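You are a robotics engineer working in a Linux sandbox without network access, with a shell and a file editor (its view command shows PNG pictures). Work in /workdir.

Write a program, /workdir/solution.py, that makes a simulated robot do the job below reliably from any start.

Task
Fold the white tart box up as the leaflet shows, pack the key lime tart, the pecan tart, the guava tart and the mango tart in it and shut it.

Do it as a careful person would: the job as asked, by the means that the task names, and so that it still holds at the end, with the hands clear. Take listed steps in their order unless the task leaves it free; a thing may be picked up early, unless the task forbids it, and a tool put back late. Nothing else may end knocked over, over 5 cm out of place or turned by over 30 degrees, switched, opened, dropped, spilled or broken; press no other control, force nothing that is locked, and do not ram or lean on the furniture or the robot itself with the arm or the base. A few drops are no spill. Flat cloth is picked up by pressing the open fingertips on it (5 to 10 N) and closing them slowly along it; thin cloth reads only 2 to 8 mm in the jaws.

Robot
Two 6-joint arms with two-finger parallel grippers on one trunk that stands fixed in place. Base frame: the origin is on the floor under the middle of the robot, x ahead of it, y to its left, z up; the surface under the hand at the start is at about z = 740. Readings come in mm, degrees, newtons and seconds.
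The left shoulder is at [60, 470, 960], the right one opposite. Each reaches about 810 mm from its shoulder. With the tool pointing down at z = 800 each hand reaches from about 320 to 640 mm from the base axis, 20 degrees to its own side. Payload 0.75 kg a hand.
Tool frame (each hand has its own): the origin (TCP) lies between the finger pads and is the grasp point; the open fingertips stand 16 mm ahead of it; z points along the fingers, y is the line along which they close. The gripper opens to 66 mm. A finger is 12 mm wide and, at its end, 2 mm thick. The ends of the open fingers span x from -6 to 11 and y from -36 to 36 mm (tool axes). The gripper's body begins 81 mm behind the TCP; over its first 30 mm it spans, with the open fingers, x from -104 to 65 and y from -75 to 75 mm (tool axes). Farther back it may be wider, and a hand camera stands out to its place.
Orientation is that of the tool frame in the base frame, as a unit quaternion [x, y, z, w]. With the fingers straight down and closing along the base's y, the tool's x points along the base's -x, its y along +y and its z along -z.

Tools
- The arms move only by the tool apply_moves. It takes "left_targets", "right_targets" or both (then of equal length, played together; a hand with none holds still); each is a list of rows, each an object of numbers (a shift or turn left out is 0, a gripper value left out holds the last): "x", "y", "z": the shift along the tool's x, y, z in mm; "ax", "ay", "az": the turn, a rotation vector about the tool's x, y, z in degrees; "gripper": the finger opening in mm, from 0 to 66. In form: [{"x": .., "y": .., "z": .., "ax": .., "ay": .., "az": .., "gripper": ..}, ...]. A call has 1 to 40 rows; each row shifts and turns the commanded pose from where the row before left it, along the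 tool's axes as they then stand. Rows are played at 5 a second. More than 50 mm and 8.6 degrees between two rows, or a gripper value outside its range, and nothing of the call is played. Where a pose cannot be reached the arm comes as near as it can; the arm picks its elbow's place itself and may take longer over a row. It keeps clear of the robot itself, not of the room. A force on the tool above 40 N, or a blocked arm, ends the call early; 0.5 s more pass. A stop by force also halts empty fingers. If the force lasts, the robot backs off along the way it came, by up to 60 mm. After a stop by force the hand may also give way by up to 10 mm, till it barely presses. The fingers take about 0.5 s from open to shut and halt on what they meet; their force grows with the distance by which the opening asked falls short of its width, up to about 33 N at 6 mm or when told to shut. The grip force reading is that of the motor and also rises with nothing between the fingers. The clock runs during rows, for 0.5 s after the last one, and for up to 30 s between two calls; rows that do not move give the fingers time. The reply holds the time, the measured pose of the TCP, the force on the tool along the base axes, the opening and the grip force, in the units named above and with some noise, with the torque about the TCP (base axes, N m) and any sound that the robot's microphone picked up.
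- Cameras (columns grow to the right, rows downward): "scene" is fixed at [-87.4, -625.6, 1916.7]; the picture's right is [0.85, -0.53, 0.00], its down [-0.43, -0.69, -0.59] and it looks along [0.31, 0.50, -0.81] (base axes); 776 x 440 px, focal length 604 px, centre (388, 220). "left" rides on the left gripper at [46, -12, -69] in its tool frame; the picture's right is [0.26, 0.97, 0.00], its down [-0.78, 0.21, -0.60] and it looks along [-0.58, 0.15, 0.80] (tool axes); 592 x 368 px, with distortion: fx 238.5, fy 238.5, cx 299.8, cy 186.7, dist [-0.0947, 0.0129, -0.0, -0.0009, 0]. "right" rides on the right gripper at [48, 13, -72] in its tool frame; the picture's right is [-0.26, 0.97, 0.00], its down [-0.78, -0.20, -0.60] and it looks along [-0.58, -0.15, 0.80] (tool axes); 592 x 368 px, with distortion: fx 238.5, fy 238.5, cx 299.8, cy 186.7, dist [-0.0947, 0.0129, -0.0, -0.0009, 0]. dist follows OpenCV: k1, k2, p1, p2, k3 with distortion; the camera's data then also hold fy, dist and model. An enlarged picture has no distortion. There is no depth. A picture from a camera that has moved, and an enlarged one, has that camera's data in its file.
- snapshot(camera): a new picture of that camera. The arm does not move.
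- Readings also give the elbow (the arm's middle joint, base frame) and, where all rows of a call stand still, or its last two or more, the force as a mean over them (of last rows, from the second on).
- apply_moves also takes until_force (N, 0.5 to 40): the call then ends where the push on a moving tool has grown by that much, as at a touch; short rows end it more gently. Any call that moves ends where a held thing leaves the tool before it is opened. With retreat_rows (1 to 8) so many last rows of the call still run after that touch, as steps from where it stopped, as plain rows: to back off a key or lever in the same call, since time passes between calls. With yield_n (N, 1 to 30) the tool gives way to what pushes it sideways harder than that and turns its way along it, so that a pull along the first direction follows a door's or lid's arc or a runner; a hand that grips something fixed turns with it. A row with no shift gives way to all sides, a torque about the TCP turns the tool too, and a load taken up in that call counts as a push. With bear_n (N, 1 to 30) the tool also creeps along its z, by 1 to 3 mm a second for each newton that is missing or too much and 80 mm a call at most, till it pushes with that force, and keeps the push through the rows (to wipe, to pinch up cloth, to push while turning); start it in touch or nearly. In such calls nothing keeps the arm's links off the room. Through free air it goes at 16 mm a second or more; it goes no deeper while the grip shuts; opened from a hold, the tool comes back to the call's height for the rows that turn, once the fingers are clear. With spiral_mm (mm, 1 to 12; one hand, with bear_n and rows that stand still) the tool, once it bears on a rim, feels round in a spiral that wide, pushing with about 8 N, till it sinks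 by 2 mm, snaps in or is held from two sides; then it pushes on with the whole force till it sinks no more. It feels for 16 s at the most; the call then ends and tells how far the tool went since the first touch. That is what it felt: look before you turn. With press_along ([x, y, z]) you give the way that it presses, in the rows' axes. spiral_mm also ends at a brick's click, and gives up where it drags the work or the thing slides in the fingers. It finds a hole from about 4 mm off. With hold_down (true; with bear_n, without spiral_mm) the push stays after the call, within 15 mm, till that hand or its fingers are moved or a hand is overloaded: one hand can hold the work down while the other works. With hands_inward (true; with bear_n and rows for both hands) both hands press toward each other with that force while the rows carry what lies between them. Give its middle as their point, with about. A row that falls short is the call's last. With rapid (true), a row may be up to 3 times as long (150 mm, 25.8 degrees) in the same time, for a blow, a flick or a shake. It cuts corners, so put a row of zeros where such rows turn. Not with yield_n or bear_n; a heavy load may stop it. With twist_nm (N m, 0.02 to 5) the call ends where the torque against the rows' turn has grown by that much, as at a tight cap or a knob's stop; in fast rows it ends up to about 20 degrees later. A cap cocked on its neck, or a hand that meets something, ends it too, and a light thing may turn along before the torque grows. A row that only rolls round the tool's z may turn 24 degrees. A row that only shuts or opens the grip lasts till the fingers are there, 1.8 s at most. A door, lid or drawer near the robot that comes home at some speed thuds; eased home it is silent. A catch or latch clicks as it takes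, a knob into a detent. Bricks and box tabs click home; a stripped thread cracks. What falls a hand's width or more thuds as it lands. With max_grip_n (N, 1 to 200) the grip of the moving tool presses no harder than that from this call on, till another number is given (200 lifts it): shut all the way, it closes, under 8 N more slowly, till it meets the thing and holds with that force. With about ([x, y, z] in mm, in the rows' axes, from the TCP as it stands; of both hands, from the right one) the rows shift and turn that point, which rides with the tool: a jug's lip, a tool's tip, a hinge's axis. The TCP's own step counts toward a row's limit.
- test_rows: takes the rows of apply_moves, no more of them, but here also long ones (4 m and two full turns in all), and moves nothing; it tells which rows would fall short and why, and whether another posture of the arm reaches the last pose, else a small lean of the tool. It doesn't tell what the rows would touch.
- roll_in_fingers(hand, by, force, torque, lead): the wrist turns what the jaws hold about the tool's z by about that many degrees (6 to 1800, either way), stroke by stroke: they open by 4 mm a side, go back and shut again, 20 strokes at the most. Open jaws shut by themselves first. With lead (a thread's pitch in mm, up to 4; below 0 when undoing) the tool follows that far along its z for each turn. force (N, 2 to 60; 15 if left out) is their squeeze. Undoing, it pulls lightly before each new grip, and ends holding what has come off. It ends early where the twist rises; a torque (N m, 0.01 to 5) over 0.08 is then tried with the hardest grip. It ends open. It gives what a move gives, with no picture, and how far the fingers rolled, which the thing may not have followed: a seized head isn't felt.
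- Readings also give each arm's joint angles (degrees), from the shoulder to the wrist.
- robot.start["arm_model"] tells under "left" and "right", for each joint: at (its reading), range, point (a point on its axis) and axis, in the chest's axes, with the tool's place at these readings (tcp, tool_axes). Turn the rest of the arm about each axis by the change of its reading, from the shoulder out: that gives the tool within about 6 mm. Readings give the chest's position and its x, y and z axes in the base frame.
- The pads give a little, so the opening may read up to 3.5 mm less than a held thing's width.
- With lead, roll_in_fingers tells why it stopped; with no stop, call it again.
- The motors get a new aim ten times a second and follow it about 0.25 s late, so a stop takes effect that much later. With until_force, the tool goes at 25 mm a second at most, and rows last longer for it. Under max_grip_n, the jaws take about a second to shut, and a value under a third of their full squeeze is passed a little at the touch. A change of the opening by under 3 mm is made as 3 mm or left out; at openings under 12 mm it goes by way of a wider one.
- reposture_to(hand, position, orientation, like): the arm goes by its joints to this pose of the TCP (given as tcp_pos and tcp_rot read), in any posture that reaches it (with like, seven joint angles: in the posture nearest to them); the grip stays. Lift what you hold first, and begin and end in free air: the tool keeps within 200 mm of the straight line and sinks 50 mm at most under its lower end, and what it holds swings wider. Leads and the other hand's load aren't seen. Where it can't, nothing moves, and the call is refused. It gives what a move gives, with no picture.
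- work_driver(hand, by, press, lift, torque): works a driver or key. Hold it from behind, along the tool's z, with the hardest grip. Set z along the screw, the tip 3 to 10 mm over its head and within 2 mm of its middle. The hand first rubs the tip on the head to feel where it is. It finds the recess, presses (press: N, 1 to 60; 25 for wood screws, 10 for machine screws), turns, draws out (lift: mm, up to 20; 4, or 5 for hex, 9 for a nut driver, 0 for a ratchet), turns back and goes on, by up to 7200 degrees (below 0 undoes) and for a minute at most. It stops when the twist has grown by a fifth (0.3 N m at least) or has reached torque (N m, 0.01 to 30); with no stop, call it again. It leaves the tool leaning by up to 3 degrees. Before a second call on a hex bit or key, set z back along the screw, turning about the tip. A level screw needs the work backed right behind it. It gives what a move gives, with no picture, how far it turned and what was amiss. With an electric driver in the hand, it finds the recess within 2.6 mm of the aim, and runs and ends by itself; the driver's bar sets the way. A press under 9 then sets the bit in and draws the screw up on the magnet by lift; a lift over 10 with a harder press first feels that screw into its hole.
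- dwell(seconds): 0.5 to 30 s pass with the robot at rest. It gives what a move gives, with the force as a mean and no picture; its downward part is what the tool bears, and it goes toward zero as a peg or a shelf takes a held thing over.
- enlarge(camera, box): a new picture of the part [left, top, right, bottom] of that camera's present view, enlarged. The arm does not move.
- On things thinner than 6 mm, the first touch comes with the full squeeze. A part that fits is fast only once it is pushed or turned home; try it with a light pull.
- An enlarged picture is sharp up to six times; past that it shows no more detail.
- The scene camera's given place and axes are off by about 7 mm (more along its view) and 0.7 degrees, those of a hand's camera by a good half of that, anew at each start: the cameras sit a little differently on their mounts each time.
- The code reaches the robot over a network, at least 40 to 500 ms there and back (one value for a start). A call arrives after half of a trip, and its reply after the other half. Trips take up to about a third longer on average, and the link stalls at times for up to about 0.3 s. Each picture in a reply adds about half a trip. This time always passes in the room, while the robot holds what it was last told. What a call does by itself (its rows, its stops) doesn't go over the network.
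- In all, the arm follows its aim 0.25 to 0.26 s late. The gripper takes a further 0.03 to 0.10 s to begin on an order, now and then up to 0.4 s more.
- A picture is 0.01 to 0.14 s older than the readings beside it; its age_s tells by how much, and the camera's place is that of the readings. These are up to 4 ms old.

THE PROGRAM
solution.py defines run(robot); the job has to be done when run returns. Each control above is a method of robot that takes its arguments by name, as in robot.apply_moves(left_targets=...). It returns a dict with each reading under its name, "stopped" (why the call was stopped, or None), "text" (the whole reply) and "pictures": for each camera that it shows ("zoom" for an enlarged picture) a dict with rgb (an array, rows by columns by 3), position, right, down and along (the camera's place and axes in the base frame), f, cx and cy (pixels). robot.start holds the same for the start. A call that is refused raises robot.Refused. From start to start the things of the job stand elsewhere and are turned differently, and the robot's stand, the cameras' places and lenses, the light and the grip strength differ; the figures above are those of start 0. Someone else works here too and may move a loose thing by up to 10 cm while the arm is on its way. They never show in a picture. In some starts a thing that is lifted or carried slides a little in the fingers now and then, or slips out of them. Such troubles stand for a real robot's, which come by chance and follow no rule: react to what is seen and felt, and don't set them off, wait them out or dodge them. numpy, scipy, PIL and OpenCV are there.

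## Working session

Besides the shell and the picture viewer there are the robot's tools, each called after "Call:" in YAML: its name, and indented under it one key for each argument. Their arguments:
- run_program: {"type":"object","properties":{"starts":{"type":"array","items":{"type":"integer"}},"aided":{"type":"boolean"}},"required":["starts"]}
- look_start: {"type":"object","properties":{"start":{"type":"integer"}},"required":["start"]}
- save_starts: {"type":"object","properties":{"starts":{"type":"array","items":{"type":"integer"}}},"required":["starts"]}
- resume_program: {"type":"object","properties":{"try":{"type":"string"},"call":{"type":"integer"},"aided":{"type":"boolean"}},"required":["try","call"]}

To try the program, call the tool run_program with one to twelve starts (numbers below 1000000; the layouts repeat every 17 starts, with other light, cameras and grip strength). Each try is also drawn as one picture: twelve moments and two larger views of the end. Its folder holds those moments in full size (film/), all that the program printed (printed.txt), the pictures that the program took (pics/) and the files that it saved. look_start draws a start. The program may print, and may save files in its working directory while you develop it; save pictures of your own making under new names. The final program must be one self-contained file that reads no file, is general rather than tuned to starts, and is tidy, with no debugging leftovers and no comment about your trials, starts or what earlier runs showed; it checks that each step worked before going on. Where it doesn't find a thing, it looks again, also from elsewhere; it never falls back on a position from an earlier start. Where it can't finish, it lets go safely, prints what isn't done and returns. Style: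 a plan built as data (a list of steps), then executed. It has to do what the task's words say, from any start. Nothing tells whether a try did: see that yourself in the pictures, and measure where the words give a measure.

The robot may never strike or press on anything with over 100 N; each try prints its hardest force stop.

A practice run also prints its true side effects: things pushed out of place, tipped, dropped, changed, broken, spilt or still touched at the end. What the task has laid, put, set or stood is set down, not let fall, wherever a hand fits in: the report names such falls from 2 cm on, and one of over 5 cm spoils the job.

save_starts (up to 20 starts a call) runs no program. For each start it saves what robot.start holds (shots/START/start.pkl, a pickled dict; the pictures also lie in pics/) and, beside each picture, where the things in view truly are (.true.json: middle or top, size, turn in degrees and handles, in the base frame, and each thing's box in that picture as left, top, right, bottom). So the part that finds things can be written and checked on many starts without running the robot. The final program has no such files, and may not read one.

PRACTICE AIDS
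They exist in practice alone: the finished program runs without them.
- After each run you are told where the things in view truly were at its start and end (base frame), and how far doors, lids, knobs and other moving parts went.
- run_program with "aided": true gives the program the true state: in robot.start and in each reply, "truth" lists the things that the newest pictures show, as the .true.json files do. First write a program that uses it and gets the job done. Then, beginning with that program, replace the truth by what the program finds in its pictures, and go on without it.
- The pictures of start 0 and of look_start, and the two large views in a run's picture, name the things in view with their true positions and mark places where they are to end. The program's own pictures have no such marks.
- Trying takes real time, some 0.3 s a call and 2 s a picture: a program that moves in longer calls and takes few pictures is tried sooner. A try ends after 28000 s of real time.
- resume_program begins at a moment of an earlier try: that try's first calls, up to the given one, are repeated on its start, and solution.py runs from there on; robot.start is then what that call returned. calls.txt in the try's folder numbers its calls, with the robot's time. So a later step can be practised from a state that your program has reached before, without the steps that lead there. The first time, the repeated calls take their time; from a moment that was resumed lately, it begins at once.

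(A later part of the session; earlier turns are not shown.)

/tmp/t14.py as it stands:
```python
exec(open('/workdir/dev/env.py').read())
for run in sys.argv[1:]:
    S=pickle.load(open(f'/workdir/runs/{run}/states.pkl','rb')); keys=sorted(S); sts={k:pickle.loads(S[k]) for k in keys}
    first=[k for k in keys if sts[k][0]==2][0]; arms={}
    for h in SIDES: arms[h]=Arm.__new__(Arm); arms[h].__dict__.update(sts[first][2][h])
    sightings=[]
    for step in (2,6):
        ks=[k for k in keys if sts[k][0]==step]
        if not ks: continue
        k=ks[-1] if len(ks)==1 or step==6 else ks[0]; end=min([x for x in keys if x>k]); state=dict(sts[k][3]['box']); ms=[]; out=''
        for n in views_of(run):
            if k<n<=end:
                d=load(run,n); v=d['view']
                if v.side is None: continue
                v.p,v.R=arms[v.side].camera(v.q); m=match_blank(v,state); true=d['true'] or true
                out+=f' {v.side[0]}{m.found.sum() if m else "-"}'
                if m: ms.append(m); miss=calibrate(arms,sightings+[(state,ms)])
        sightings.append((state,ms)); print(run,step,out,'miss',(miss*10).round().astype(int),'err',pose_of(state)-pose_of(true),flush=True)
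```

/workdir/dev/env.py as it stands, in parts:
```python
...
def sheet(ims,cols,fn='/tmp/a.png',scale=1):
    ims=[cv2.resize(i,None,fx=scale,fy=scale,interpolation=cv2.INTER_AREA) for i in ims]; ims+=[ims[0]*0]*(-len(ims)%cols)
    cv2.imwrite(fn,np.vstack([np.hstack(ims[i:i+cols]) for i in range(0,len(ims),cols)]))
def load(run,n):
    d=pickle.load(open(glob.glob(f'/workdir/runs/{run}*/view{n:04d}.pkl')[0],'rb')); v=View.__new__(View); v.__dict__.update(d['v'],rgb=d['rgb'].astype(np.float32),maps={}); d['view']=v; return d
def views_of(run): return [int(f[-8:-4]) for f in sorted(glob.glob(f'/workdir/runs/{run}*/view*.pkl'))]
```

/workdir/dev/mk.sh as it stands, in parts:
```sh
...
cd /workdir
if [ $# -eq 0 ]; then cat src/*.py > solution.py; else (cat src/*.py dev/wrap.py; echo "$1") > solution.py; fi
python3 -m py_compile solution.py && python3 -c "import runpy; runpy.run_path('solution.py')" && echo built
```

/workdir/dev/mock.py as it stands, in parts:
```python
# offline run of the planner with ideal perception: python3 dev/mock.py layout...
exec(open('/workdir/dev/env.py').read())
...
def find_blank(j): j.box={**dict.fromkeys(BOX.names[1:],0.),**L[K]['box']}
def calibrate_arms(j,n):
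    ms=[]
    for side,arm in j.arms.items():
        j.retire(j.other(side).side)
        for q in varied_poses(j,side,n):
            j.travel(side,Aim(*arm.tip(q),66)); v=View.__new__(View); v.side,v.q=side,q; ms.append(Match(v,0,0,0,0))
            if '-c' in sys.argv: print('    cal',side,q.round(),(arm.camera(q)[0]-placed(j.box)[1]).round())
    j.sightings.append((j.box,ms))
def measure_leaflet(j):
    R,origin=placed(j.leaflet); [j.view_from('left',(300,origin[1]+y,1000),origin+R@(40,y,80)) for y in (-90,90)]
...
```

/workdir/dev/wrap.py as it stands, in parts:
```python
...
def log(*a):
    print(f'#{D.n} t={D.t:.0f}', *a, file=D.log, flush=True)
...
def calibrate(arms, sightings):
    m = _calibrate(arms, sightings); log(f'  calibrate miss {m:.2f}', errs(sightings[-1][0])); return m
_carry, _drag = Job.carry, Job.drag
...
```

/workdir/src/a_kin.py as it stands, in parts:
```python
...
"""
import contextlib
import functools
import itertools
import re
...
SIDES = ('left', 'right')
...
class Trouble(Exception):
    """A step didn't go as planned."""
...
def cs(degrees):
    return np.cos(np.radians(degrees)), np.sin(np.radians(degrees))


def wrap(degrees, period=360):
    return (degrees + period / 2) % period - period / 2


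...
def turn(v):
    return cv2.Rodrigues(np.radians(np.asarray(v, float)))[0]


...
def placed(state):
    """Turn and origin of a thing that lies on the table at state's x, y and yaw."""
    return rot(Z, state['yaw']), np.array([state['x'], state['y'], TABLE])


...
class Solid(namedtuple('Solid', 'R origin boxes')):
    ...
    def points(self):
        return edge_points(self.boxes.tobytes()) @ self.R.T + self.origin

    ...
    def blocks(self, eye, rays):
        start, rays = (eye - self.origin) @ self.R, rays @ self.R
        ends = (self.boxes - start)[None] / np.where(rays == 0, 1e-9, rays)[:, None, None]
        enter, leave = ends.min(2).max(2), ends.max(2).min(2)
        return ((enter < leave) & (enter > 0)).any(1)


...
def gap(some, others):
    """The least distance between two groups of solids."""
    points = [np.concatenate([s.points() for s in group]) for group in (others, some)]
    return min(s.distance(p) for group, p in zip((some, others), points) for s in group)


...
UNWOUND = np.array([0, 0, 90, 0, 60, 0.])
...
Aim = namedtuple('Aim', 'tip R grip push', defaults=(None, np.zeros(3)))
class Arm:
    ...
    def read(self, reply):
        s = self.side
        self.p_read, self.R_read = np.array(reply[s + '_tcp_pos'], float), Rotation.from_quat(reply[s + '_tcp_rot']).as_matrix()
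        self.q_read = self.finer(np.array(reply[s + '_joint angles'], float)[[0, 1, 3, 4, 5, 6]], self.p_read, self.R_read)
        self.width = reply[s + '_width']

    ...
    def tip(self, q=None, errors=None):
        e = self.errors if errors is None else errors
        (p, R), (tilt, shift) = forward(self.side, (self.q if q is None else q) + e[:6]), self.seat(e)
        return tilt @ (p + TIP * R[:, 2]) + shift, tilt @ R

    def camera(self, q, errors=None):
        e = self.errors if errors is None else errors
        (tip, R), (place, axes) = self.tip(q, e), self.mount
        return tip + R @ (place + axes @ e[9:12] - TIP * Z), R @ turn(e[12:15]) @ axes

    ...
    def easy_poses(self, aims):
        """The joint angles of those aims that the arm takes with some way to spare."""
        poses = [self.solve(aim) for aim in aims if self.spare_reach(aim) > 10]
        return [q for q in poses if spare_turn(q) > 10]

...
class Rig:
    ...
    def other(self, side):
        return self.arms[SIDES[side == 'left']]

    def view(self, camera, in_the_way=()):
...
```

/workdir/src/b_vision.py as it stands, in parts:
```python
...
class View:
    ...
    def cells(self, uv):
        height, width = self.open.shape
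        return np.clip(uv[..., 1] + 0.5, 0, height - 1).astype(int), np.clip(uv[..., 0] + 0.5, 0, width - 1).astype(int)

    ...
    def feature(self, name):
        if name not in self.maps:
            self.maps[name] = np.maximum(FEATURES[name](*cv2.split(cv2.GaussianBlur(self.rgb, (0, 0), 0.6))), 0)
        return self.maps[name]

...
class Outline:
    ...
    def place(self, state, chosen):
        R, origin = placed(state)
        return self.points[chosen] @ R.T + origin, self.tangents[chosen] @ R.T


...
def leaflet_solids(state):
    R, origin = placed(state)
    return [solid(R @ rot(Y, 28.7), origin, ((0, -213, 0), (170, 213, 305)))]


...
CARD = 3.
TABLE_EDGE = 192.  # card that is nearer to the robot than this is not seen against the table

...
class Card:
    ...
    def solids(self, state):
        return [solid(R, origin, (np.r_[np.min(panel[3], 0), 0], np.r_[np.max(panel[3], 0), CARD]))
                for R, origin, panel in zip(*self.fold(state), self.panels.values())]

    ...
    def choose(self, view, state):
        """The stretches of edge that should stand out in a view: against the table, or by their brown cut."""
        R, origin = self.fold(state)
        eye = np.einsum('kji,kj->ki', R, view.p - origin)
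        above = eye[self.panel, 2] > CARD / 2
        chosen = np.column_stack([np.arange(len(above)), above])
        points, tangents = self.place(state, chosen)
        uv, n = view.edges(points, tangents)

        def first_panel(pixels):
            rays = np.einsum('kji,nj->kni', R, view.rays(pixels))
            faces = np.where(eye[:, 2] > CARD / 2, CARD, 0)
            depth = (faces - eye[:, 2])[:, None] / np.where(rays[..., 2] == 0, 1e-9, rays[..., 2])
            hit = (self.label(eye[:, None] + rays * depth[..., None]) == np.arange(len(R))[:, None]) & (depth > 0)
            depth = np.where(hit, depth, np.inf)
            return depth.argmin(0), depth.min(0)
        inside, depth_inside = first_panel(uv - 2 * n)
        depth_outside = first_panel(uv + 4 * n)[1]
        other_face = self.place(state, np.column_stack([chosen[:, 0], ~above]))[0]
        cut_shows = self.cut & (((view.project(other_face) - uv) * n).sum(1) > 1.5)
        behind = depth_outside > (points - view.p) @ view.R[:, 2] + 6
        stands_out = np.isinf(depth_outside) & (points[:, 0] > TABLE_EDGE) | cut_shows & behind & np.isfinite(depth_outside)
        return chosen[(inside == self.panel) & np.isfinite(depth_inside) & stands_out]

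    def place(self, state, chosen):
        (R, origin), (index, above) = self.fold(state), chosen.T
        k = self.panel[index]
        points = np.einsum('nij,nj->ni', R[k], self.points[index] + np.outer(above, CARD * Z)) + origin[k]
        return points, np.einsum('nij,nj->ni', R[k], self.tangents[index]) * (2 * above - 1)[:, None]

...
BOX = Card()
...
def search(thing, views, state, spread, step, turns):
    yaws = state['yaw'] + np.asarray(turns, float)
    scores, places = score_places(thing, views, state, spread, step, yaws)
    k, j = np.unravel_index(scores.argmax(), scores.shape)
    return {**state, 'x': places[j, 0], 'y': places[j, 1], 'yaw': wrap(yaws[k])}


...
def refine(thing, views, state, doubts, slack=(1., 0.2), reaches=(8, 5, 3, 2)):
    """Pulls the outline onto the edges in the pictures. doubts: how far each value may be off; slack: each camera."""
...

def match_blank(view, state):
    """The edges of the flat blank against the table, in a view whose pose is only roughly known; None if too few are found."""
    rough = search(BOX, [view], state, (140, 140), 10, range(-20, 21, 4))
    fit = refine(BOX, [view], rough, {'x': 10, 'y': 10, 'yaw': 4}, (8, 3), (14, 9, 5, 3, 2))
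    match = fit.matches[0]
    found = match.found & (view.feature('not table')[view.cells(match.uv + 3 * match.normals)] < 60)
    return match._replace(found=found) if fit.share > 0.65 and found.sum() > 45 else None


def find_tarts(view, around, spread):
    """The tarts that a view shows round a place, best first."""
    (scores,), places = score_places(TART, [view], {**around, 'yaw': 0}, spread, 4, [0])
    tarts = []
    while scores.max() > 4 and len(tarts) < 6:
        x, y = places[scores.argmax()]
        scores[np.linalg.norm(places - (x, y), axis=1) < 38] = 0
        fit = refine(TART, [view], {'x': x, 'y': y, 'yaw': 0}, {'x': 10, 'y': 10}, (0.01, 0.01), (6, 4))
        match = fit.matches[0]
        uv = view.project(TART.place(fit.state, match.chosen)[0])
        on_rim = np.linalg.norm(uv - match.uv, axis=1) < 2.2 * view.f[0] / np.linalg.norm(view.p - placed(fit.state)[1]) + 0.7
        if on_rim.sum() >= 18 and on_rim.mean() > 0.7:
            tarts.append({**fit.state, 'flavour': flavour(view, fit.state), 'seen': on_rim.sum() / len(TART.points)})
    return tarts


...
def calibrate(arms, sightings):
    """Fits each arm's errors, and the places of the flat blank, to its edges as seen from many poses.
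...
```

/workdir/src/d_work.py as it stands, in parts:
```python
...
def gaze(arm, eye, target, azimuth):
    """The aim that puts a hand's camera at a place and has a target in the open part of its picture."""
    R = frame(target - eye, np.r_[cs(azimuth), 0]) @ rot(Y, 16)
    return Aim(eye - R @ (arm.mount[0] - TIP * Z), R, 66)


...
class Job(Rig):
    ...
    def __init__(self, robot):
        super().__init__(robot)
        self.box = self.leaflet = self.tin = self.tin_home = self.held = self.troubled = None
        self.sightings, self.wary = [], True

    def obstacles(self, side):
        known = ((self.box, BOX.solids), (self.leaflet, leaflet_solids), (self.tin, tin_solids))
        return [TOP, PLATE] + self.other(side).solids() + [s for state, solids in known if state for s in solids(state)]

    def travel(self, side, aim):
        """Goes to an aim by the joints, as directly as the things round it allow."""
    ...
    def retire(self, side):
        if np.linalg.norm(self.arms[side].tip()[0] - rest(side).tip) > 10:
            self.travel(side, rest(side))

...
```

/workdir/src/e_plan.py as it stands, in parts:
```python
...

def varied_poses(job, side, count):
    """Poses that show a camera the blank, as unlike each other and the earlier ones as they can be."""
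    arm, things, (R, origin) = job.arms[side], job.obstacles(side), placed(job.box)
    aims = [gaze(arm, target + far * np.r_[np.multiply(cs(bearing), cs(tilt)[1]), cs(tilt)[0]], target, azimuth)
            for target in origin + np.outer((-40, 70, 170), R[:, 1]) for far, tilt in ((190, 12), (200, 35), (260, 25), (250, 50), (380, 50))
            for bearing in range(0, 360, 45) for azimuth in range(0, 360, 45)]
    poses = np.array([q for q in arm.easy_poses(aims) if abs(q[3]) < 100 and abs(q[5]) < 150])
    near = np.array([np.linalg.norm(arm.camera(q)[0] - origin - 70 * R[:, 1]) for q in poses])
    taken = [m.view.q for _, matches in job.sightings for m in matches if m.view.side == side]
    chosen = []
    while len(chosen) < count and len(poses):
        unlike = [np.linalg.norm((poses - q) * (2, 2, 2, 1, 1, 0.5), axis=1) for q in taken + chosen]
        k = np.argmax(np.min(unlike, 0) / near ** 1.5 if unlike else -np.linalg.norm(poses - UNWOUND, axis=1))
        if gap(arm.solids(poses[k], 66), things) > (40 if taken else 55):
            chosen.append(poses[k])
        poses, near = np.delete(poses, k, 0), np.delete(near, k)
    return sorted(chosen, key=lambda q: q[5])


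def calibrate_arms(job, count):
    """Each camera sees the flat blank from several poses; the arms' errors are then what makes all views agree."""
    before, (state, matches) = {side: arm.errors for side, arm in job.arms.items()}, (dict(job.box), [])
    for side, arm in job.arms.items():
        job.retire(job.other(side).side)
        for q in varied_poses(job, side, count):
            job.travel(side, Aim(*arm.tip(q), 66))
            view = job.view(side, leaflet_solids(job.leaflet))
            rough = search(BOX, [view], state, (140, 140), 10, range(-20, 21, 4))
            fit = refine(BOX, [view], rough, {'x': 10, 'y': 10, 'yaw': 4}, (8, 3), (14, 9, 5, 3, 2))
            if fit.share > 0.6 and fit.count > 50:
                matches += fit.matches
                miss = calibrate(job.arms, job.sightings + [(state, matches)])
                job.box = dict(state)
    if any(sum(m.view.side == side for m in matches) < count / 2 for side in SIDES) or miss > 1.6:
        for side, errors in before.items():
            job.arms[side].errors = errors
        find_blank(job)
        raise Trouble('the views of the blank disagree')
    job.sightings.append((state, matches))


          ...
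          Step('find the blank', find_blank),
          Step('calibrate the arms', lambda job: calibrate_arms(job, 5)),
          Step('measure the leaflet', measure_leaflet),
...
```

```bash
cd /workdir; sed -i "s#runs/{run}\*/view#runs/{run}/view#g" dev/env.py; grep -v "   go" runs/070_start10/log.txt | cut -c1-190 | sed -n 7,64p; python3 /tmp/t14.py 070_start2 070_start1
```

```text
#2 t=0 STEP 2 calibrate the arms
#5 t=12   refine box left 0.98/105 [308.6 132.1 -21.4] moved [-1.2 -4.5 -0.1] err x=+6.0 y=-0.0 yaw=-0.5
#5 t=12   calibrate miss 0.23 err x=+6.2 y=-6.4 yaw=-0.7
#7 t=16   refine box left 0.97/112 [308.6 129.  -21.4] moved [-0.3  3.3  0.1] err x=+5.9 y=-3.1 yaw=-0.6
#7 t=16   calibrate miss 0.25 err x=+3.1 y=-2.7 yaw=+0.2
#9 t=21   refine box left 0.97/90 [303.6 132.9 -20.4] moved [-2.   3.5  0.2] err x=+1.0 y=+0.8 yaw=+0.4
#9 t=21   calibrate miss 0.37 err x=+2.8 y=-1.9 yaw=+0.1
#11 t=26   refine box left 0.97/136 [303.9 131.  -20.8] moved [-1.5  0.8 -0.1] err x=+1.3 y=-1.1 yaw=+0.0
#11 t=26   calibrate miss 0.35 err x=+1.7 y=-1.7 yaw=-0.1
#13 t=34   refine box left 0.78/80 [302.5 130.3 -20.7] moved [-1.8 -0.   0.2] err x=-0.1 y=-1.8 yaw=+0.1
#13 t=34   calibrate miss 0.37 err x=+1.0 y=-1.8 yaw=-0.4
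#16 t=51   refine box right 0.53/82 [298.  178.6 -17.3] moved [  4.3 -11.7  -0.1] err x=-4.6 y=+46.6 yaw=+3.5
#18 t=57   refine box right 0.65/145 [349.8 197.8 -22.3] moved [ -3.9 -22.5  -1. ] err x=+47.1 y=+65.7 yaw=-1.4
#18 t=57   calibrate miss 0.43 err x=+13.6 y=+15.5 yaw=+1.3
#20 t=63   refine box right 1.00/94 [301.9 114.8 -18.7] moved [-4.4 -2.7  0.8] err x=-0.7 y=-17.3 yaw=+2.2
#20 t=63   calibrate miss 0.89 err x=+0.8 y=-4.7 yaw=-0.4
#22 t=70   refine box right 0.72/63 [300.1 123.4 -21.9] moved [-3.3 -4.  -0.6] err x=-2.5 y=-8.7 yaw=-1.0
#22 t=70   calibrate miss 0.85 err x=-0.7 y=-7.1 yaw=-0.5
#24 t=74   refine box right 0.98/120 [302.9 125.  -21.4] moved [ 1.  0. -0.] err x=+0.3 y=-7.1 yaw=-0.5
#24 t=74   calibrate miss 0.87 err x=-1.6 y=-6.9 yaw=-0.7
#24 t=74   -> ok 
#24 t=74   errors left [ 0.3 -0.2 -0.2  0.8 -0.5  0.8 -0.8 -3.8 -1.6 -3.  -1.7  1.  -0.2 -0.2  0.  -0.1  0.2]
#24 t=74   errors right [ -0.3  -0.8   0.6  -2.7   4.    2.5   0.9   3.9 -10.5   1.6  -2.3 -10.3   0.2   0.1   0.   -0.1   0.1]
#24 t=74 STEP 3 measure the leaflet
#28 t=81   refine leaflet left 0.78/176 [595.2 121.    2.4] moved [ 4.1 -0.5 -0.5] 
#28 t=81   -> ok 
#28 t=81 STEP 4 move the tin out of the way
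#31 t=91   refine tin right 0.98/60 [ 441.3 -303.     6.7] moved [ 3.3 -1.   0.7] ([453.0, -293.0], 97.0)
#31 t=91   -> ok 
#31 t=91 STEP 5 put the blank within reach
#31 t=91 DRAG [301.  125.2 -21.5] -> [340. 127.]
#34 t=102   refine box left 0.98/56 [300.3 125.9 -21.6] moved [-0.7  0.7 -0.1] err x=-2.3 y=-6.2 yaw=-0.8
#43 t=116   fit(44) 0.99/349 x=332.8 y=125.6 yaw=-20.7 [] err x=-2.8 y=-8.2 yaw=-0.7 0.4s
#43 t=116   -> ok 
#43 t=116 STEP 6 calibrate the arms there
#46 t=126   refine box left 0.99/99 [333.6 125.9 -20.8] moved [ 0.7  0.3 -0.1] err x=-2.0 y=-8.0 yaw=-0.8
#46 t=126   calibrate miss 0.87 err x=-2.5 y=-6.5 yaw=-0.7
#48 t=131   refine box left 0.99/109 [333.4 126.5 -20.8] moved [ 0.4 -0.8 -0.1] err x=-2.1 y=-7.4 yaw=-0.8
#48 t=131   calibrate miss 0.87 err x=-2.2 y=-7.4 yaw=-0.7
#50 t=140   refine box left 0.97/115 [333.2 126.6 -20.8] moved [-0.2  0.2  0. ] err x=-2.4 y=-7.2 yaw=-0.7
#50 t=140   calibrate miss 0.87 err x=-2.0 y=-7.5 yaw=-0.7
#52 t=145   refine box left 0.98/122 [333.9 126.8 -20.7] moved [0.3 0.4 0. ] err x=-1.7 y=-7.1 yaw=-0.6
#52 t=145   calibrate miss 0.87 err x=-2.1 y=-7.5 yaw=-0.6
#54 t=150   refine box left 0.97/142 [333.6 127.  -20.7] moved [0.1 0.6 0. ] err x=-2.0 y=-6.9 yaw=-0.6
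#54 t=150   calibrate miss 0.87 err x=-1.8 y=-7.3 yaw=-0.7
#57 t=163   refine box right 0.98/122 [333.  119.9 -20.6] moved [-0.7  3.3  0.1] err x=-2.5 y=-14.0 yaw=-0.5
#57 t=163   calibrate miss 0.92 err x=-3.2 y=-6.0 yaw=-0.9
#59 t=168   refine box right 0.98/124 [331.3 126.9 -21.1] moved [-1.1 -0.9 -0.2] err x=-4.3 y=-6.9 yaw=-1.0
#59 t=168   calibrate miss 0.96 err x=-3.8 y=-6.6 yaw=-1.0
#62 t=182   refine box right 0.99/112 [331.9 127.5 -20.9] moved [0.1 0.2 0.1] err x=-3.7 y=-6.3 yaw=-0.9
#62 t=182   calibrate miss 1.00 err x=-4.1 y=-6.7 yaw=-1.0
#64 t=190   refine box right 0.98/171 [331.5 126.2 -21. ] moved [-0.  -0.9  0. ] err x=-4.1 y=-7.7 yaw=-0.9
#64 t=190   calibrate miss 1.08 err x=-4.2 y=-7.0 yaw=-1.1
#66 t=198   refine box right 0.98/118 [330.6 125.5 -21.3] moved [-0.8 -1.3 -0.1] err x=-5.0 y=-8.3 yaw=-1.2
#66 t=198   calibrate miss 1.04 err x=-4.3 y=-7.1 yaw=-1.1
#66 t=198   -> ok 
#66 t=198   errors left [ 0.6 -0.2 -0.   0.8 -0.8  0.8 -1.  -2.1 -0.2 -3.6 -2.3  1.5 -0.4 -0.2  0.  -0.1  0.2]
#66 t=198   errors right [-0.1 -0.8  0.8 -2.8  3.5  3.1  0.9  2.3 -1.8  1.  -6.4 -6.2  0.1 -0.   0.  -0.3  0.2]
070_start2 2  l84 l106 l95 l91 l- r94 r143 r68 r58 r54 miss [1 2 2 2 2 2 1 2 2] err [-8.7  3.6  0.5]
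070_start1 2  l88 l88 l73 l103 l94 r117 r177 r54 r62 r64 miss [3 3 4 4 3 3 3 7 4 4] err [ 7.  -2.2 -0.2]
070_start1 6  l- l59 l51 l- l- r103 r95 r117 r79 r139 miss [2 3 4 4 4 3 3 6 1 2 3 4 3 2 3 4 4] err [ 7.  -2.1 -0.2]
```

```bash
cd /workdir; python3 - <<'E'
p='src/b_vision.py'; s=open(p).read()
a=s.index('def match_blank'); b=s.index('def find_tarts')
s=s[:a]+'''def match_blank(view, state):
    """The edges of the flat blank against the table, in a view whose pose is only roughly known; None if too few are found."""
    fits = []
    for tilt in itertools.product((0, -4, 4), repeat=2):
        tilted = copy.copy(view)
        tilted.R = view.R @ turn((*tilt, 0))
        rough = search(BOX, [tilted], state, (140, 140), 10, range(-20, 21, 4))
        fits.append(refine(BOX, [tilted], rough, {'x': 10, 'y': 10, 'yaw': 4}, (8, 3), (14, 9, 5, 3, 2)))
        if fits[-1].share > 0.9 and fits[-1].count > 45:
            break
    fit = max(fits, key=lambda option: option.count * option.share ** 2)
    match = fit.matches[0]
    found = match.found & (view.feature('not table')[view.cells(match.uv + 3 * match.normals)] < 60)
    return match._replace(found=found) if fit.share > 0.75 and found.sum() > 40 else None


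'''+s[b:]
open(p,'w').write(s)
p='src/a_kin.py'; s=open(p).read()
s=s.replace("import contextlib\n","import contextlib\nimport copy\n")
open(p,'w').write(s)
E
sed -i 's/out+=f. {v.side\[0\]}{m.found.sum() if m else "-"}./out+=f" {v.side[0]}{m.found.sum() if m else 0}\/{len(m.found) if m else 0}"/' /tmp/t14.py; cat >> /tmp/t14.py <<'E'
    for h in SIDES: print('   ',h,arms[h].errors)
E
time python3 /tmp/t14.py 070_start10 070_start12 070_start28 070_start1
```

```text
070_start10 2  l104/107 l108/115 l89/93 l134/140 l0/0 r87/102 r179/200 r90/94 r52/52 r61/91 miss [5 5 5 5 4 4 3 8 6] err [-3.3 -6.8 -0.7]
070_start10 6  l85/86 l98/99 l113/118 l106/125 l142/147 r120/125 r96/101 r86/93 r152/175 r94/116 miss [3 2 4 3 3 3 5 6 9 1 2 3 2 3 5 5 4 8 6] err [-4.8 -7.2 -1.2]
    left [ 0.7 -0.2 -0.   0.8 -0.8  0.8 -1.  -1.9 -0.1 -3.7 -2.3  1.6 -0.4 -0.2  0.  -0.   0.2]
    right [ 0.  -0.4  0.6 -2.7  3.5  3.1  1.   2.  -0.3  0.5 -5.9 -5.8 -0.   0.   0.  -0.1 -0. ]
070_start12 2  l43/45 l95/113 l73/80 l83/86 l53/58 r83/105 r146/153 r52/60 r60/63 r55/56 miss [ 4  9  6  5  3  5  6 12 14  9] err [-0.7  1.7  0.3]
    left [-0.9 -0.5  0.7  2.1  0.  -1.   1.2  1.2  1.2 -1.3  4.5  4.2  0.2 -0.2  0.   0.1  0. ]
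    right [-0.1 -0.3 -0.6  1.9 -0.5 -0.3 -1.2 -1.1 -3.4 -1.   0.3  6.8  0.4 -0.1  0.   0.1  0.2]
070_start28 2  l92/107 l74/76 l84/90 l103/107 l99/111 r114/130 r174/183 r71/75 r41/56 r44/57 miss [1 3 4 3 2 3 2 2 1 1] err [ 4.1 -2.9 -0.5]
070_start28 6  l66/73 l77/84 l77/104 l0/0 l0/0 r108/112 r181/188 r144/152 r0/0 r47/65 miss [2 4 4 3 3 4 2 2 3 2 3 2 4 3 3 2 3] err [ 6.  -3.1 -0.2]
    left [-1.3 -0.1 -0.2  3.6 -1.  -3.3  1.9 -0.9  0.4  0.7 -0.  -0.1 -0.1  0.3  0.1  0.   0.1]
    right [-0.1 -0.1 -0.5 -1.1 -0.8  3.  -1.8  0.9 -1.   1.6  4.5  9.7 -0.1 -0.1  0.   0.1  0.5]
070_start1 2  l88/114 l88/97 l73/73 l103/137 l96/122 r116/126 r177/199 r54/55 r61/81 r63/67 miss [2 3 4 4 3 3 3 7 4 4] err [ 7.1 -2.1 -0.2]
070_start1 6  l0/0 l0/0 l50/85 l0/0 l0/0 r105/123 r95/95 r117/129 r80/108 r139/159 miss [2 3 4 4 4 3 3 8 2 2 5 4 3 5 4 5] err [ 7.  -2.1 -0.1]
    left [ 0.1 -0.1  0.4 -0.2 -2.3  3.2  1.6 -3.3  2.2 -3.6  1.  -0.7 -0.2 -0.3 -0.   0.4 -0.1]
    right [ 1.1  0.4  0.  -3.9 -2.7  1.6 -1.5  3.4 -1.5 -2.5  0.6 -3.4 -0.4  0.1  0.1  0.  -0.2]
real	1m12.986s
user	1m34.179s
sys	0m0.607s
```

```bash
cd /workdir; cat > /tmp/t15.py <<'E'
exec(open('/workdir/dev/env.py').read())
ims=[]
for run,ns in (('070_start1',[n for n in views_of('070_start1') if 30<n<45][:6]),('070_start28',[n for n in views_of('070_start28') if 48<n<66])):
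    for n in ns[:6]:
        d=load(run,n); v=d['view']
        if 'calib' not in d['step']: continue
        rough=search(BOX,[v],d['box'],(140,140),10,range(-20,21,4)); f=refine(BOX,[v],rough,{'x':10,'y':10,'yaw':4},(8,3),(14,9,5,3,2)); m=f.matches[0]
        t=v.feature('not table')[v.cells(m.uv+3*m.normals)]; print(run,n,v.side,f.share,f.count,np.percentile(t[m.found],(10,50,90)) if f.count else '')
        im=np.ascontiguousarray(v.rgb[:,:,::-1].astype(np.uint8)); im[v.open==0]=im[v.open==0]//2+np.array([60,0,0],np.uint8)
        for p,g,k in zip(m.uv,m.found,t): cv2.circle(im,tuple(np.rint(p).astype(int).tolist()),2,((0,255,0) if k<60 else (0,255,255)) if g else (255,0,255),-1)
        ims.append(im)
sheet(ims[:9],3,scale=0.8)
E
python3 /tmp/t15.py
```

```text
070_start1 34 left 0.6370967741935484 79 [ 0.   0.  20.4]
070_start1 36 left 0.6931818181818182 61 [0. 0. 0.]
070_start1 39 left 0.8142857142857143 57 [ 0.  26.1 58.9]
070_start1 41 left 0.6385542168674698 53 [ 0.  13.  38.1]
070_start1 43 left 0.4782608695652174 22 [0. 0. 0.]
070_start28 50 left 0.9615384615384616 100 [ 2.5 12.  94.3]
070_start28 53 left 1.0 49 [ 1.6 11.6 98.8]
070_start28 55 left 0.9393939393939394 31 [ 7.6 12.9 16. ]
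070_start28 58 right 0.9732142857142857 109 [ 0.3  6.5 13. ]
070_start28 60 right 0.9680851063829787 182 [0.  0.  9.9]
070_start28 62 right 0.9539473684210527 145 [0. 0. 3.]
```

View /tmp/a.png

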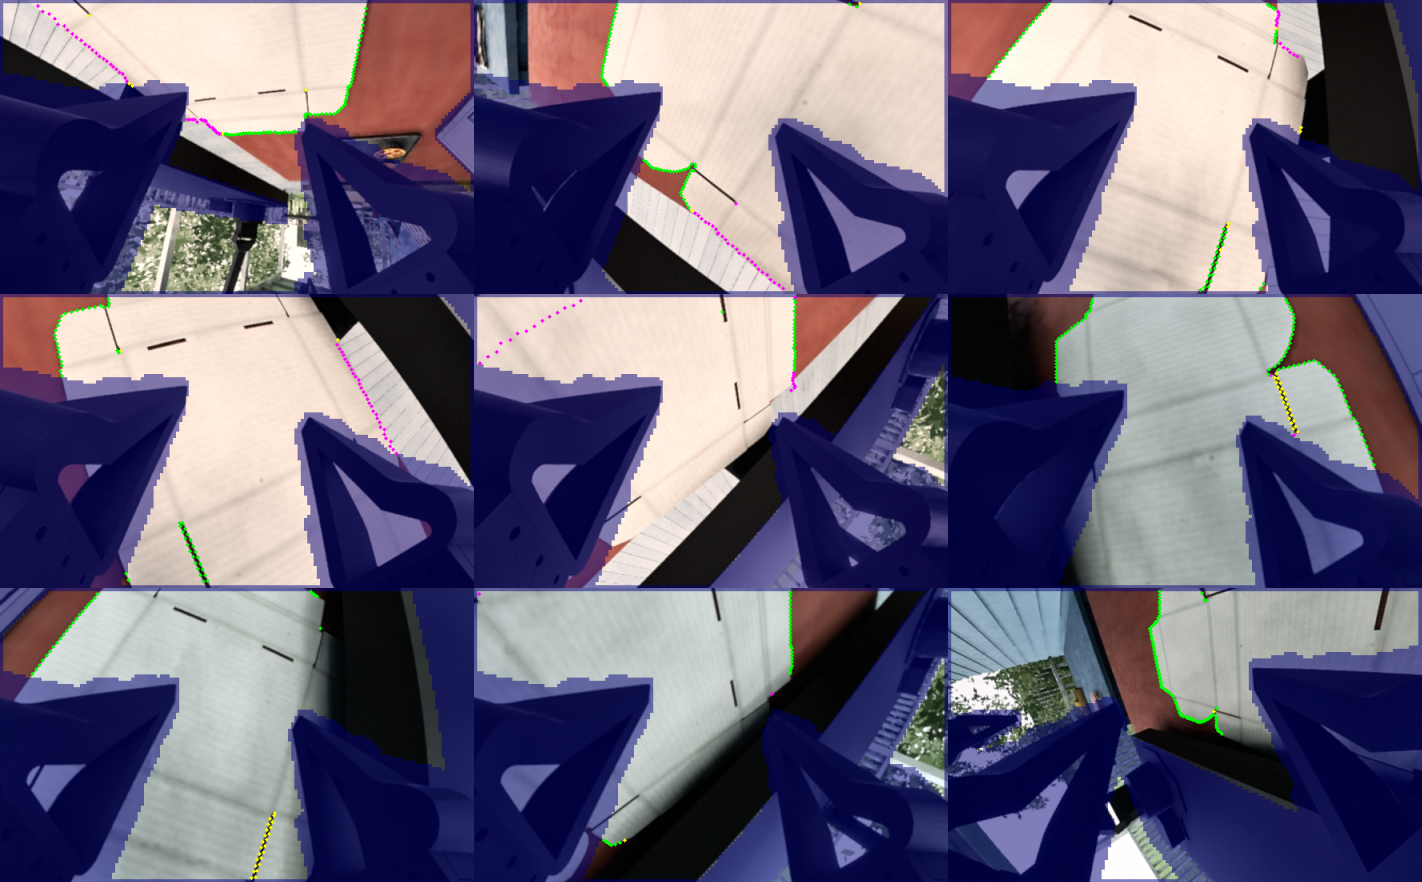

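```bash
cd /workdir; python3 - <<'E'
p='src/b_vision.py'; s=open(p).read()
a=s.index('def match_blank'); b=s.index('def find_tarts')
s=s[:a]+'''def match_blank(view, state):
    """The edges of the flat blank against the table, in a view whose pose is only roughly known; None if too few are found."""
    options = []
    for tilt in itertools.product((0, -4, 4), repeat=2):
        tilted = copy.copy(view)
        tilted.R = view.R @ turn((*tilt, 0))
        rough = search(BOX, [tilted], state, (140, 140), 10, range(-20, 21, 4))
        match = refine(BOX, [tilted], rough, {'x': 10, 'y': 10, 'yaw': 4}, (8, 3), (14, 9, 5, 3, 2)).matches[0]
        on_table = view.feature('not table')[view.cells(match.uv + 3 * match.normals)] < 60
        expected = on_table | (BOX.place(state, match.chosen)[0][:, 0] > TABLE_EDGE[1])
        share, found = (match.found & expected).sum() / max(expected.sum(), 1), match.found & on_table
        if share > 0.75 and found.sum() > 40:
            options.append((found.sum() * share ** 2, match._replace(found=found)))
            if share > 0.9:
                break
    return max(options, key=lambda option: option[0])[1] if options else None


'''+s[b:]
s=s.replace("TABLE_EDGE = 192.  # card that is nearer to the robot than this is not seen against the table","TABLE_EDGE = (180, 240)  # the least and greatest x at which the table may begin")
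s=s.replace("(points[:, 0] > TABLE_EDGE) |","(points[:, 0] > TABLE_EDGE[0]) |")
open(p,'w').write(s)

p='src/e_plan.py'; s=open(p).read()
a=s.index('def varied_poses'); b=s.index('def measure_leaflet')
s=s[:a]+'''def varied_poses(job, side, count):
    """Poses that show a camera much of the blank's outline, as unlike each other and the earlier ones as they can be."""
    arm, things, (R, origin) = job.arms[side], job.obstacles(side), placed(job.box)
    outline = BOX.points[BOX.cut] @ R.T + origin
    outline = outline[outline[:, 0] > TABLE_EDGE[1]]

    def in_view(q):
        eye, axes = arm.camera(q)
        local = (outline - eye) @ axes
        inside = np.all(np.abs(local[:, :2]) < local[:, 2:] * (1.2, 0.72), axis=1)
        return np.sum(inside & ~arm.solids(q, 66)[0].blocks(eye, outline - eye))
    aims = [gaze(arm, target + far * np.r_[np.multiply(cs(bearing), cs(tilt)[1]), cs(tilt)[0]], target, azimuth)
            for target in origin + np.outer((-40, 70, 170), R[:, 1])
            for far, tilt in ((190, 12), (200, 35), (260, 25), (250, 50), (380, 50))
            for bearing in range(0, 360, 45) for azimuth in range(0, 360, 45)]
    poses = np.array([q for q in arm.easy_poses(aims) if abs(q[3]) < 100 and abs(q[5]) < 150])
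    near = np.array([np.linalg.norm(arm.camera(q)[0] - origin - 70 * R[:, 1]) for q in poses])
    taken, chosen = job.poses_tried[side], []
    while len(chosen) < count and len(poses):
        unlike = [np.linalg.norm((poses - q) * (2, 2, 2, 1, 1, 0.5), axis=1) for q in taken + chosen]
        k = np.argmax(np.min(unlike, 0) / near ** 1.5 if unlike else -np.linalg.norm(poses - UNWOUND, axis=1))
        if in_view(poses[k]) > 70 and gap(arm.solids(poses[k], 66), things) > (40 if job.sightings else 55):
            chosen.append(poses[k])
        poses, near = np.delete(poses, k, 0), np.delete(near, k)
    taken += chosen
    return sorted(chosen, key=lambda q: q[5])


def calibrate_arms(job, count=5):
    """Each camera sees the flat blank from several poses; the arms' errors are then what makes all views agree."""
    state, views, matches = dict(job.box), [], {}

    def include(view):
        view.p, view.R = job.arms[view.side].camera(view.q)
        match = match_blank(view, state)
        if match:
            matches[view] = match

    def agree():
        return calibrate(job.arms, job.sightings + [(state, list(matches.values()))])
    for side, arm in job.arms.items():
        job.retire(job.other(side).side)
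        for q in varied_poses(job, side, count):
            with contextlib.suppress(Unreachable):
                job.travel(side, Aim(*arm.tip(q), 66))
                views.append(job.view(side, leaflet_solids(job.leaflet)))
                include(views[-1])
                if views[-1] in matches:
                    agree()
                    job.box = dict(state)
    for view in views:
        include(view)
    while all(sum(view.side == side for view in matches) > count / 2 for side in SIDES):
        misses = agree()
        if misses.max() < 1.6:
            job.box = dict(state)
            job.sightings.append((state, list(matches.values())))
            return
        del matches[list(matches)[misses[-len(matches):].argmax()]]
    job.sightings = []
    for arm in job.arms.values():
        arm.errors = np.zeros_like(arm.errors)
    find_blank(job)
    raise Trouble('the views of the blank disagree')


'''+s[b:]
s=s.replace("lambda job: calibrate_arms(job, 5)","calibrate_arms")
open(p,'w').write(s)
p='src/d_work.py'; s=open(p).read()
s=s.replace("        self.sightings, self.wary = [], True\n","        self.sightings, self.poses_tried, self.wary = [], {side: [] for side in SIDES}, True\n")
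open(p,'w').write(s)
p='dev/wrap.py'; s=open(p).read()
s=s.replace("log(f'  calibrate miss {m:.2f}', errs","log(f'  calibrate miss', (m * 10).round().astype(int), errs")
open(p,'w').write(s)
p='dev/mock.py'; s=open(p).read()
s=s.replace("def calibrate_arms(j,n):","def calibrate_arms(j,n=5):")
open(p,'w').write(s)
E
time python3 /tmp/t14.py 070_start12 070_start1; sed -n '/STEP 9/,/STEP 10/p' runs/070_start28/log.txt | cut -c1-210 | head -70
```

```text
070_start12 2  l42/59 l96/114 l77/86 l83/86 l65/69 r86/118 r148/155 r55/63 r60/63 r55/56 miss [ 4  8  5  5  3  5  5 11 13  8] err [-0.7  1.4  0.2]
    left [-0.8 -0.5  0.6  2.1  0.1 -1.1  1.2  1.3  0.7 -1.2  4.5  4.4  0.2 -0.2  0.   0.1 -0. ]
    right [-0.1 -0.3 -0.6  1.9 -0.5 -0.3 -1.1 -1.3 -3.4 -1.1  0.4  6.7  0.4 -0.1  0.   0.1  0.2]
070_start1 2  l88/114 l88/97 l73/73 l103/144 l94/118 r117/163 r177/199 r54/91 r62/98 r64/92 miss [3 3 4 4 3 3 3 7 4 4] err [ 7.  -2.2 -0.2]
070_start1 6  l74/126 l59/88 l51/89 l50/97 l0/0 r103/123 r95/95 r117/134 r79/104 r139/159 miss [1 3 4 5 4 3 3 6 1 2 3 3 4 4 3 2 3 4 4] err [ 7.2 -2.2 -0.2]
    left [ 0.1  0.   0.3 -0.2 -2.2  3.3  1.6 -3.4  2.  -4.   1.1 -1.  -0.2 -0.4 -0.   0.3 -0.1]
    right [ 1.1  0.4  0.  -3.9 -2.7  1.6 -1.5  3.4 -1.6 -2.5  0.6 -3.4 -0.4  0.1  0.1  0.  -0.2]
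#85 t=221 STEP 9 raise a side
#85 t=221 CARRY [306.6 155.3 -10. ] -> [388.  93.  -3.]
#86 t=226    go R [ 116.8 -521.4  297.7] e=[ 0.5  1.7 -2.3] w=65.7 | x=301 y=159 yaw=-10
#87 t=228    go L [91.8 31.1 95.8] e=[0.4 1.1 4.3] w=50.2 | x=301 y=159 yaw=-10
#88 t=228   refine box left 0.88/92 [307.3 155.  -10. ] moved [ 0.7 -0.4 -0. ] err x=+6.0 y=-4.2 yaw=-0.2
#89 t=229    go L [91.3 32.  33.3] e=[-0.1  2.  -0.2] w=50.2 | x=301 y=159 yaw=-10
#90 t=230    go L [91.5 32.5 31.8] e=[ 0.1  2.5 -1.7] w=2.0 | x=301 y=159 yaw=-10
#91 t=233    go L [174.2  -8.3  31.9] e=[-3.9 -2.1 -1.6] w=2.0 | ear++=-33 x=378 y=94 yaw=-3
#92 t=234    go L [87.8 28.4 31.9] e=[-3.6 -1.6 -1.6] w=36.0 | ear++=-33 x=378 y=94 yaw=-3
#93 t=235    go L [89.1 28.  87. ] e=[-2.3 -2.  -4.5] w=36.0 | ear++=-33 x=378 y=94 yaw=-3
#94 t=238    go R [  31.8 -141.8  143.8] e=[ 2.8 -3.4 -0.1] w=65.7 | ear++=-33 x=378 y=94 yaw=-3
#95 t=240    go L [ 18.6  73.6 178.7] e=[-0.1 -0.3  0.8] w=66.0 | ear++=-33 x=378 y=94 yaw=-3
#97 t=240   fit(44) 0.92/225 x=383.6 y=89.6 yaw=-3.4 [] err x=+5.6 y=-4.2 yaw=+0.0 0.4s
#98 t=244    go L [-73.4 283.9 300.5] e=[-2.6 -2.8  0.5] w=66.0 | x=378 y=94 yaw=-3
#99 t=248    go R [ 20.7 -23.2  83.7] e=[ 0.7 -0.6  0.5] w=65.7 | x=378 y=94 yaw=-3
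#100 t=248   refine box right 0.87/140 [383.3  89.4  -3.4] moved [-0.4 -0.3  0. ] err x=+5.2 y=-4.3 yaw=-0.1
#101 t=250    go R [ 20.5 -21.2  19.5] e=[0.5 1.5 0.3] w=65.7 | x=378 y=94 yaw=-3
#102 t=252    go R [ 21.7 -21.6   6.1] e=[ 1.7  1.  -2. ] w=65.7 | x=378 y=93 yaw=-3
#103 t=256    go L [-122.3   38.4   72.3] e=[ 1.1  2.1 -0.9] w=66.0 | x=378 y=94 yaw=-3
#104 t=256   refine box left 0.97/105 [383.   89.   -3.6] moved [-0.6 -0.6 -0.2] err x=+4.9 y=-4.7 yaw=-0.2
#105 t=258 TEXT ["left hand out of reach, approached as far as the arm can: row 3 (row 3: the arm would meet the robot's body; short by 6.0 mm and 0.0 degrees)"]
#105 t=258    go L [-124.    36.2   18. ] e=[-0.6 -0.1  4.8] w=66.0 | x=378 y=94 yaw=-3
#106 t=259 TEXT ["left hand out of reach, approached as far as the arm can: row 1 (row 1: the arm would meet the robot's body; short by 5.0 mm and 0.0 degrees)"]
#106 t=259    go L [-124.3   36.6   16.4] e=[-10.8   0.2  13.2] w=66.0 | x=378 y=94 yaw=-3
#107 t=260 TEXT ["left hand out of reach, approached as far as the arm can: row 2 (row 2: the arm would meet the robot's body; short by 2.0 mm and 3.0 degrees)"]
#107 t=260    go L [-125.2   40.    14.5] e=[-12.4  -5.6   4.1] w=66.0 | x=378 y=94 yaw=-3
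#108 t=262    go L [-122.6   43.3   25.2] e=[-17.5  -2.4  -5.3] w=66.0 | x=378 y=94 yaw=-3
#109 t=268 TEXT ['stopped in row 26 (left hand): the force on the tool passed its limit at 40 N (the readings are from after the stop); the commanded pose is now the measured one']
#110 t=269    go L [-53.4  11.3  10.2] e=[ 0.4 -0.3  0.3] w=66.0 | x=379 y=94 yaw=-3
#111 t=270    go L [-53.3  11.   10. ] e=[ 0.4 -0.6  0.1] w=66.0 | x=379 y=93 yaw=-3
#112 t=272    go L [-50.9  57.   61.5] e=[-2.7  2.6 -3.4] w=66.0 | x=379 y=94 yaw=-3
#113 t=273    go R [ 22.1 -20.    6.5] e=[0.9 1.1 0.2] w=65.7 | x=379 y=94 yaw=-3
#114 t=275    go R [ 22.3 -19.9   6.5] e=[1.1 1.2 0.2] w=65.7 | x=379 y=94 yaw=-3
#115 t=277    go R [ 19.5 -61.9  59.6] e=[-1.6 -0.4 -4. ] w=65.7 | x=378 y=93 yaw=-3
#116 t=278    go R [  20.6 -112.1  163.3] e=[ 1.1 -0.7 -1.7] w=65.7 | x=378 y=93 yaw=-3
#117 t=281    go L [ -3.9  60.4 179.3] e=[-1.2  0.2 -1.9] w=66.0 | x=378 y=93 yaw=-3
#119 t=281   fit(44) 0.98/290 x=383.1 y=89.8 yaw=-3.5 side-=0.3 ear-+=-0.2 ear--=0.1 ['63/1.00', '21/1.00', '19/1.00'] err x=+5.5 y=-3.4 yaw=-0.1 0.6s
#119 t=281   -> FAILED stopped in row 26 (left hand): the force on the tool passed its limit at 40 N (the readings are from after the stop); the commanded pose is now the measured one
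#119 t=281 STEP 9 raise a side
#119 t=281 CARRY [383.1  89.8  -3.5] -> [390. 103.  -5.]
#120 t=288    go R [ -26.  -471.3  299.4] e=[-1.3  0.8 -0.6] w=65.7 | x=378 y=93 yaw=-3
#121 t=290    go L [91.6 30.2 90.3] e=[ 0.2  0.2 -1.2] w=50.2 | x=378 y=93 yaw=-3
#122 t=290   refine box left 0.69/74 [383.2  88.9  -3.5] moved [ 0.1 -0.8 -0.1] err x=+5.6 y=-4.3 yaw=-0.2
#123 t=292    go L [91.1 30.9 35. ] e=[-0.3  0.9  1.5] w=50.2 | x=378 y=93 yaw=-3
#124 t=293    go L [90.2 30.7 32.5] e=[-1.2  0.7 -1. ] w=2.0 | x=377 y=93 yaw=-3
#125 t=294    go L [95.6 37.1 32.7] e=[-2.7 -4.1 -0.8] w=2.0 | x=382 y=101 yaw=-4
#126 t=295    go L [90.3 28.6 32.9] e=[-1.1 -1.4 -0.6] w=36.0 | x=381 y=102 yaw=-4
#127 t=296    go L [91.4 28.9 90. ] e=[-0.  -1.1 -1.5] w=36.0 | x=381 y=102 yaw=-4
#128 t=299    go R [  35.7 -138.7  142.8] e=[ 1.9 -1.5 -1. ] w=65.7 | x=381 y=102 yaw=-5
#129 t=301    go L [  8.8  65.3 181.3] e=[1.  0.5 1. ] w=66.0 | x=381 y=102 yaw=-5
#131 t=301   fit(44) 0.95/207 x=387.1 y=97.5 yaw=-4.7 [] err x=+5.6 y=-4.3 yaw=-0.1 0.7s
#132 t=309    go L [-81.9 275.9 298.7] e=[-2.1 -1.1 -1.3] w=66.0 | x=381 y=102 yaw=-4
#133 t=313    go R [ 22.8 -21.2  82.6] e=[ 2.8  1.5 -0.6] w=65.7 | x=381 y=102 yaw=-4
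#134 t=313   refine box right 0.92/130 [387.   98.4  -4.6] moved [-0.1  0.9  0.1] err x=+5.6 y=-3.3 yaw=-0.1
#135 t=314    go R [ 18.6 -23.3  17.5] e=[-1.4 -0.6 -1.6] w=65.7 | x=381 y=102 yaw=-4
#136 t=317    go R [ 20.9 -23.4   6.1] e=[ 0.9 -0.8 -2.1] w=65.3 | x=381 y=102 yaw=-4
#137 t=321    go L [-123.    38.4   71.4] e=[ 0.4  2.1 -1.8] w=66.0 | x=381 y=102 yaw=-4
#138 t=321   refine box left 0.97/104 [386.5  97.4  -4.9] moved [-0.5 -0.1 -0.2] err x=+5.1 y=-4.3 yaw=-0.4
#139 t=323    go L [-124.4   34.4   17.4] e=[-1.  -1.9  4.2] w=66.0 | x=381 y=102 yaw=-4
#140 t=326    go L [-113.2   38.2    3. ] e=[ 0.2  1.9 -0.2] w=66.0 | x=381 y=102 yaw=-4
#141 t=330    go L [-110.4   47.3   10.2] e=[ 2.4  1.7 -0.1] w=66.0 | side-=5 x=383 y=102 yaw=-5
#142 t=332    go L [-106.3   47.6   26.3] e=[-1.2  2.  -4.2] w=66.0 | side-=24 x=383 y=102 yaw=-5
#143 t=338 TEXT ['stopped in row 26 (left hand): the force on the tool passed its limit at 40 N (the readings are from after the stop); the commanded pose is now the measured one']
#144 t=339    go L [-25.1  45.1  34.5] e=[ 0.8 -0.7  0.9] w=66.0 | side-=148 ear-+=-32 ear--=-32 x=384 y=101 yaw=-5
#145 t=340    go L [-24.6  44.6  34.5] e=[ 1.3 -1.1  0.9] w=66.0 | side-=148 ear-+=-29 ear--=-29 x=385 y=101 yaw=-5
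#146 t=342    go L [-47.9  62.6  96.8] e=[-1.7  0.6 -1.7] w=66.0 | side-=82 ear-+=-13 ear--=-13 x=388 y=102 yaw=-5
#147 t=343    go R [ 23.1 -22.6   6.7] e=[1.3 0.4 0.5] w=65.7 | side-=82 ear-+=-13 ear--=-13 x=388 y=102 yaw=-5
#148 t=344    go R [ 23.3 -22.6   6.7] e=[1.5 0.4 0.5] w=65.7 | side-=82 ear-+=-13 ear--=-13 x=388 y=102 yaw=-5
#149 t=347    go R [ 19.6 -66.3  58.3] e=[-1.8 -3.1 -5.2] w=65.7 | side-=82 ear-+=-13 ear--=-13 x=387 y=101 yaw=-5
#150 t=348    go R [  21.9 -111.9  162.2] e=[ 0.  -1.  -2.8] w=65.7 | side-=82 ear-+=-13 x=387 y=101 yaw=-5
real	0m23.735s
user	0m32.388s
sys	0m0.587s
```

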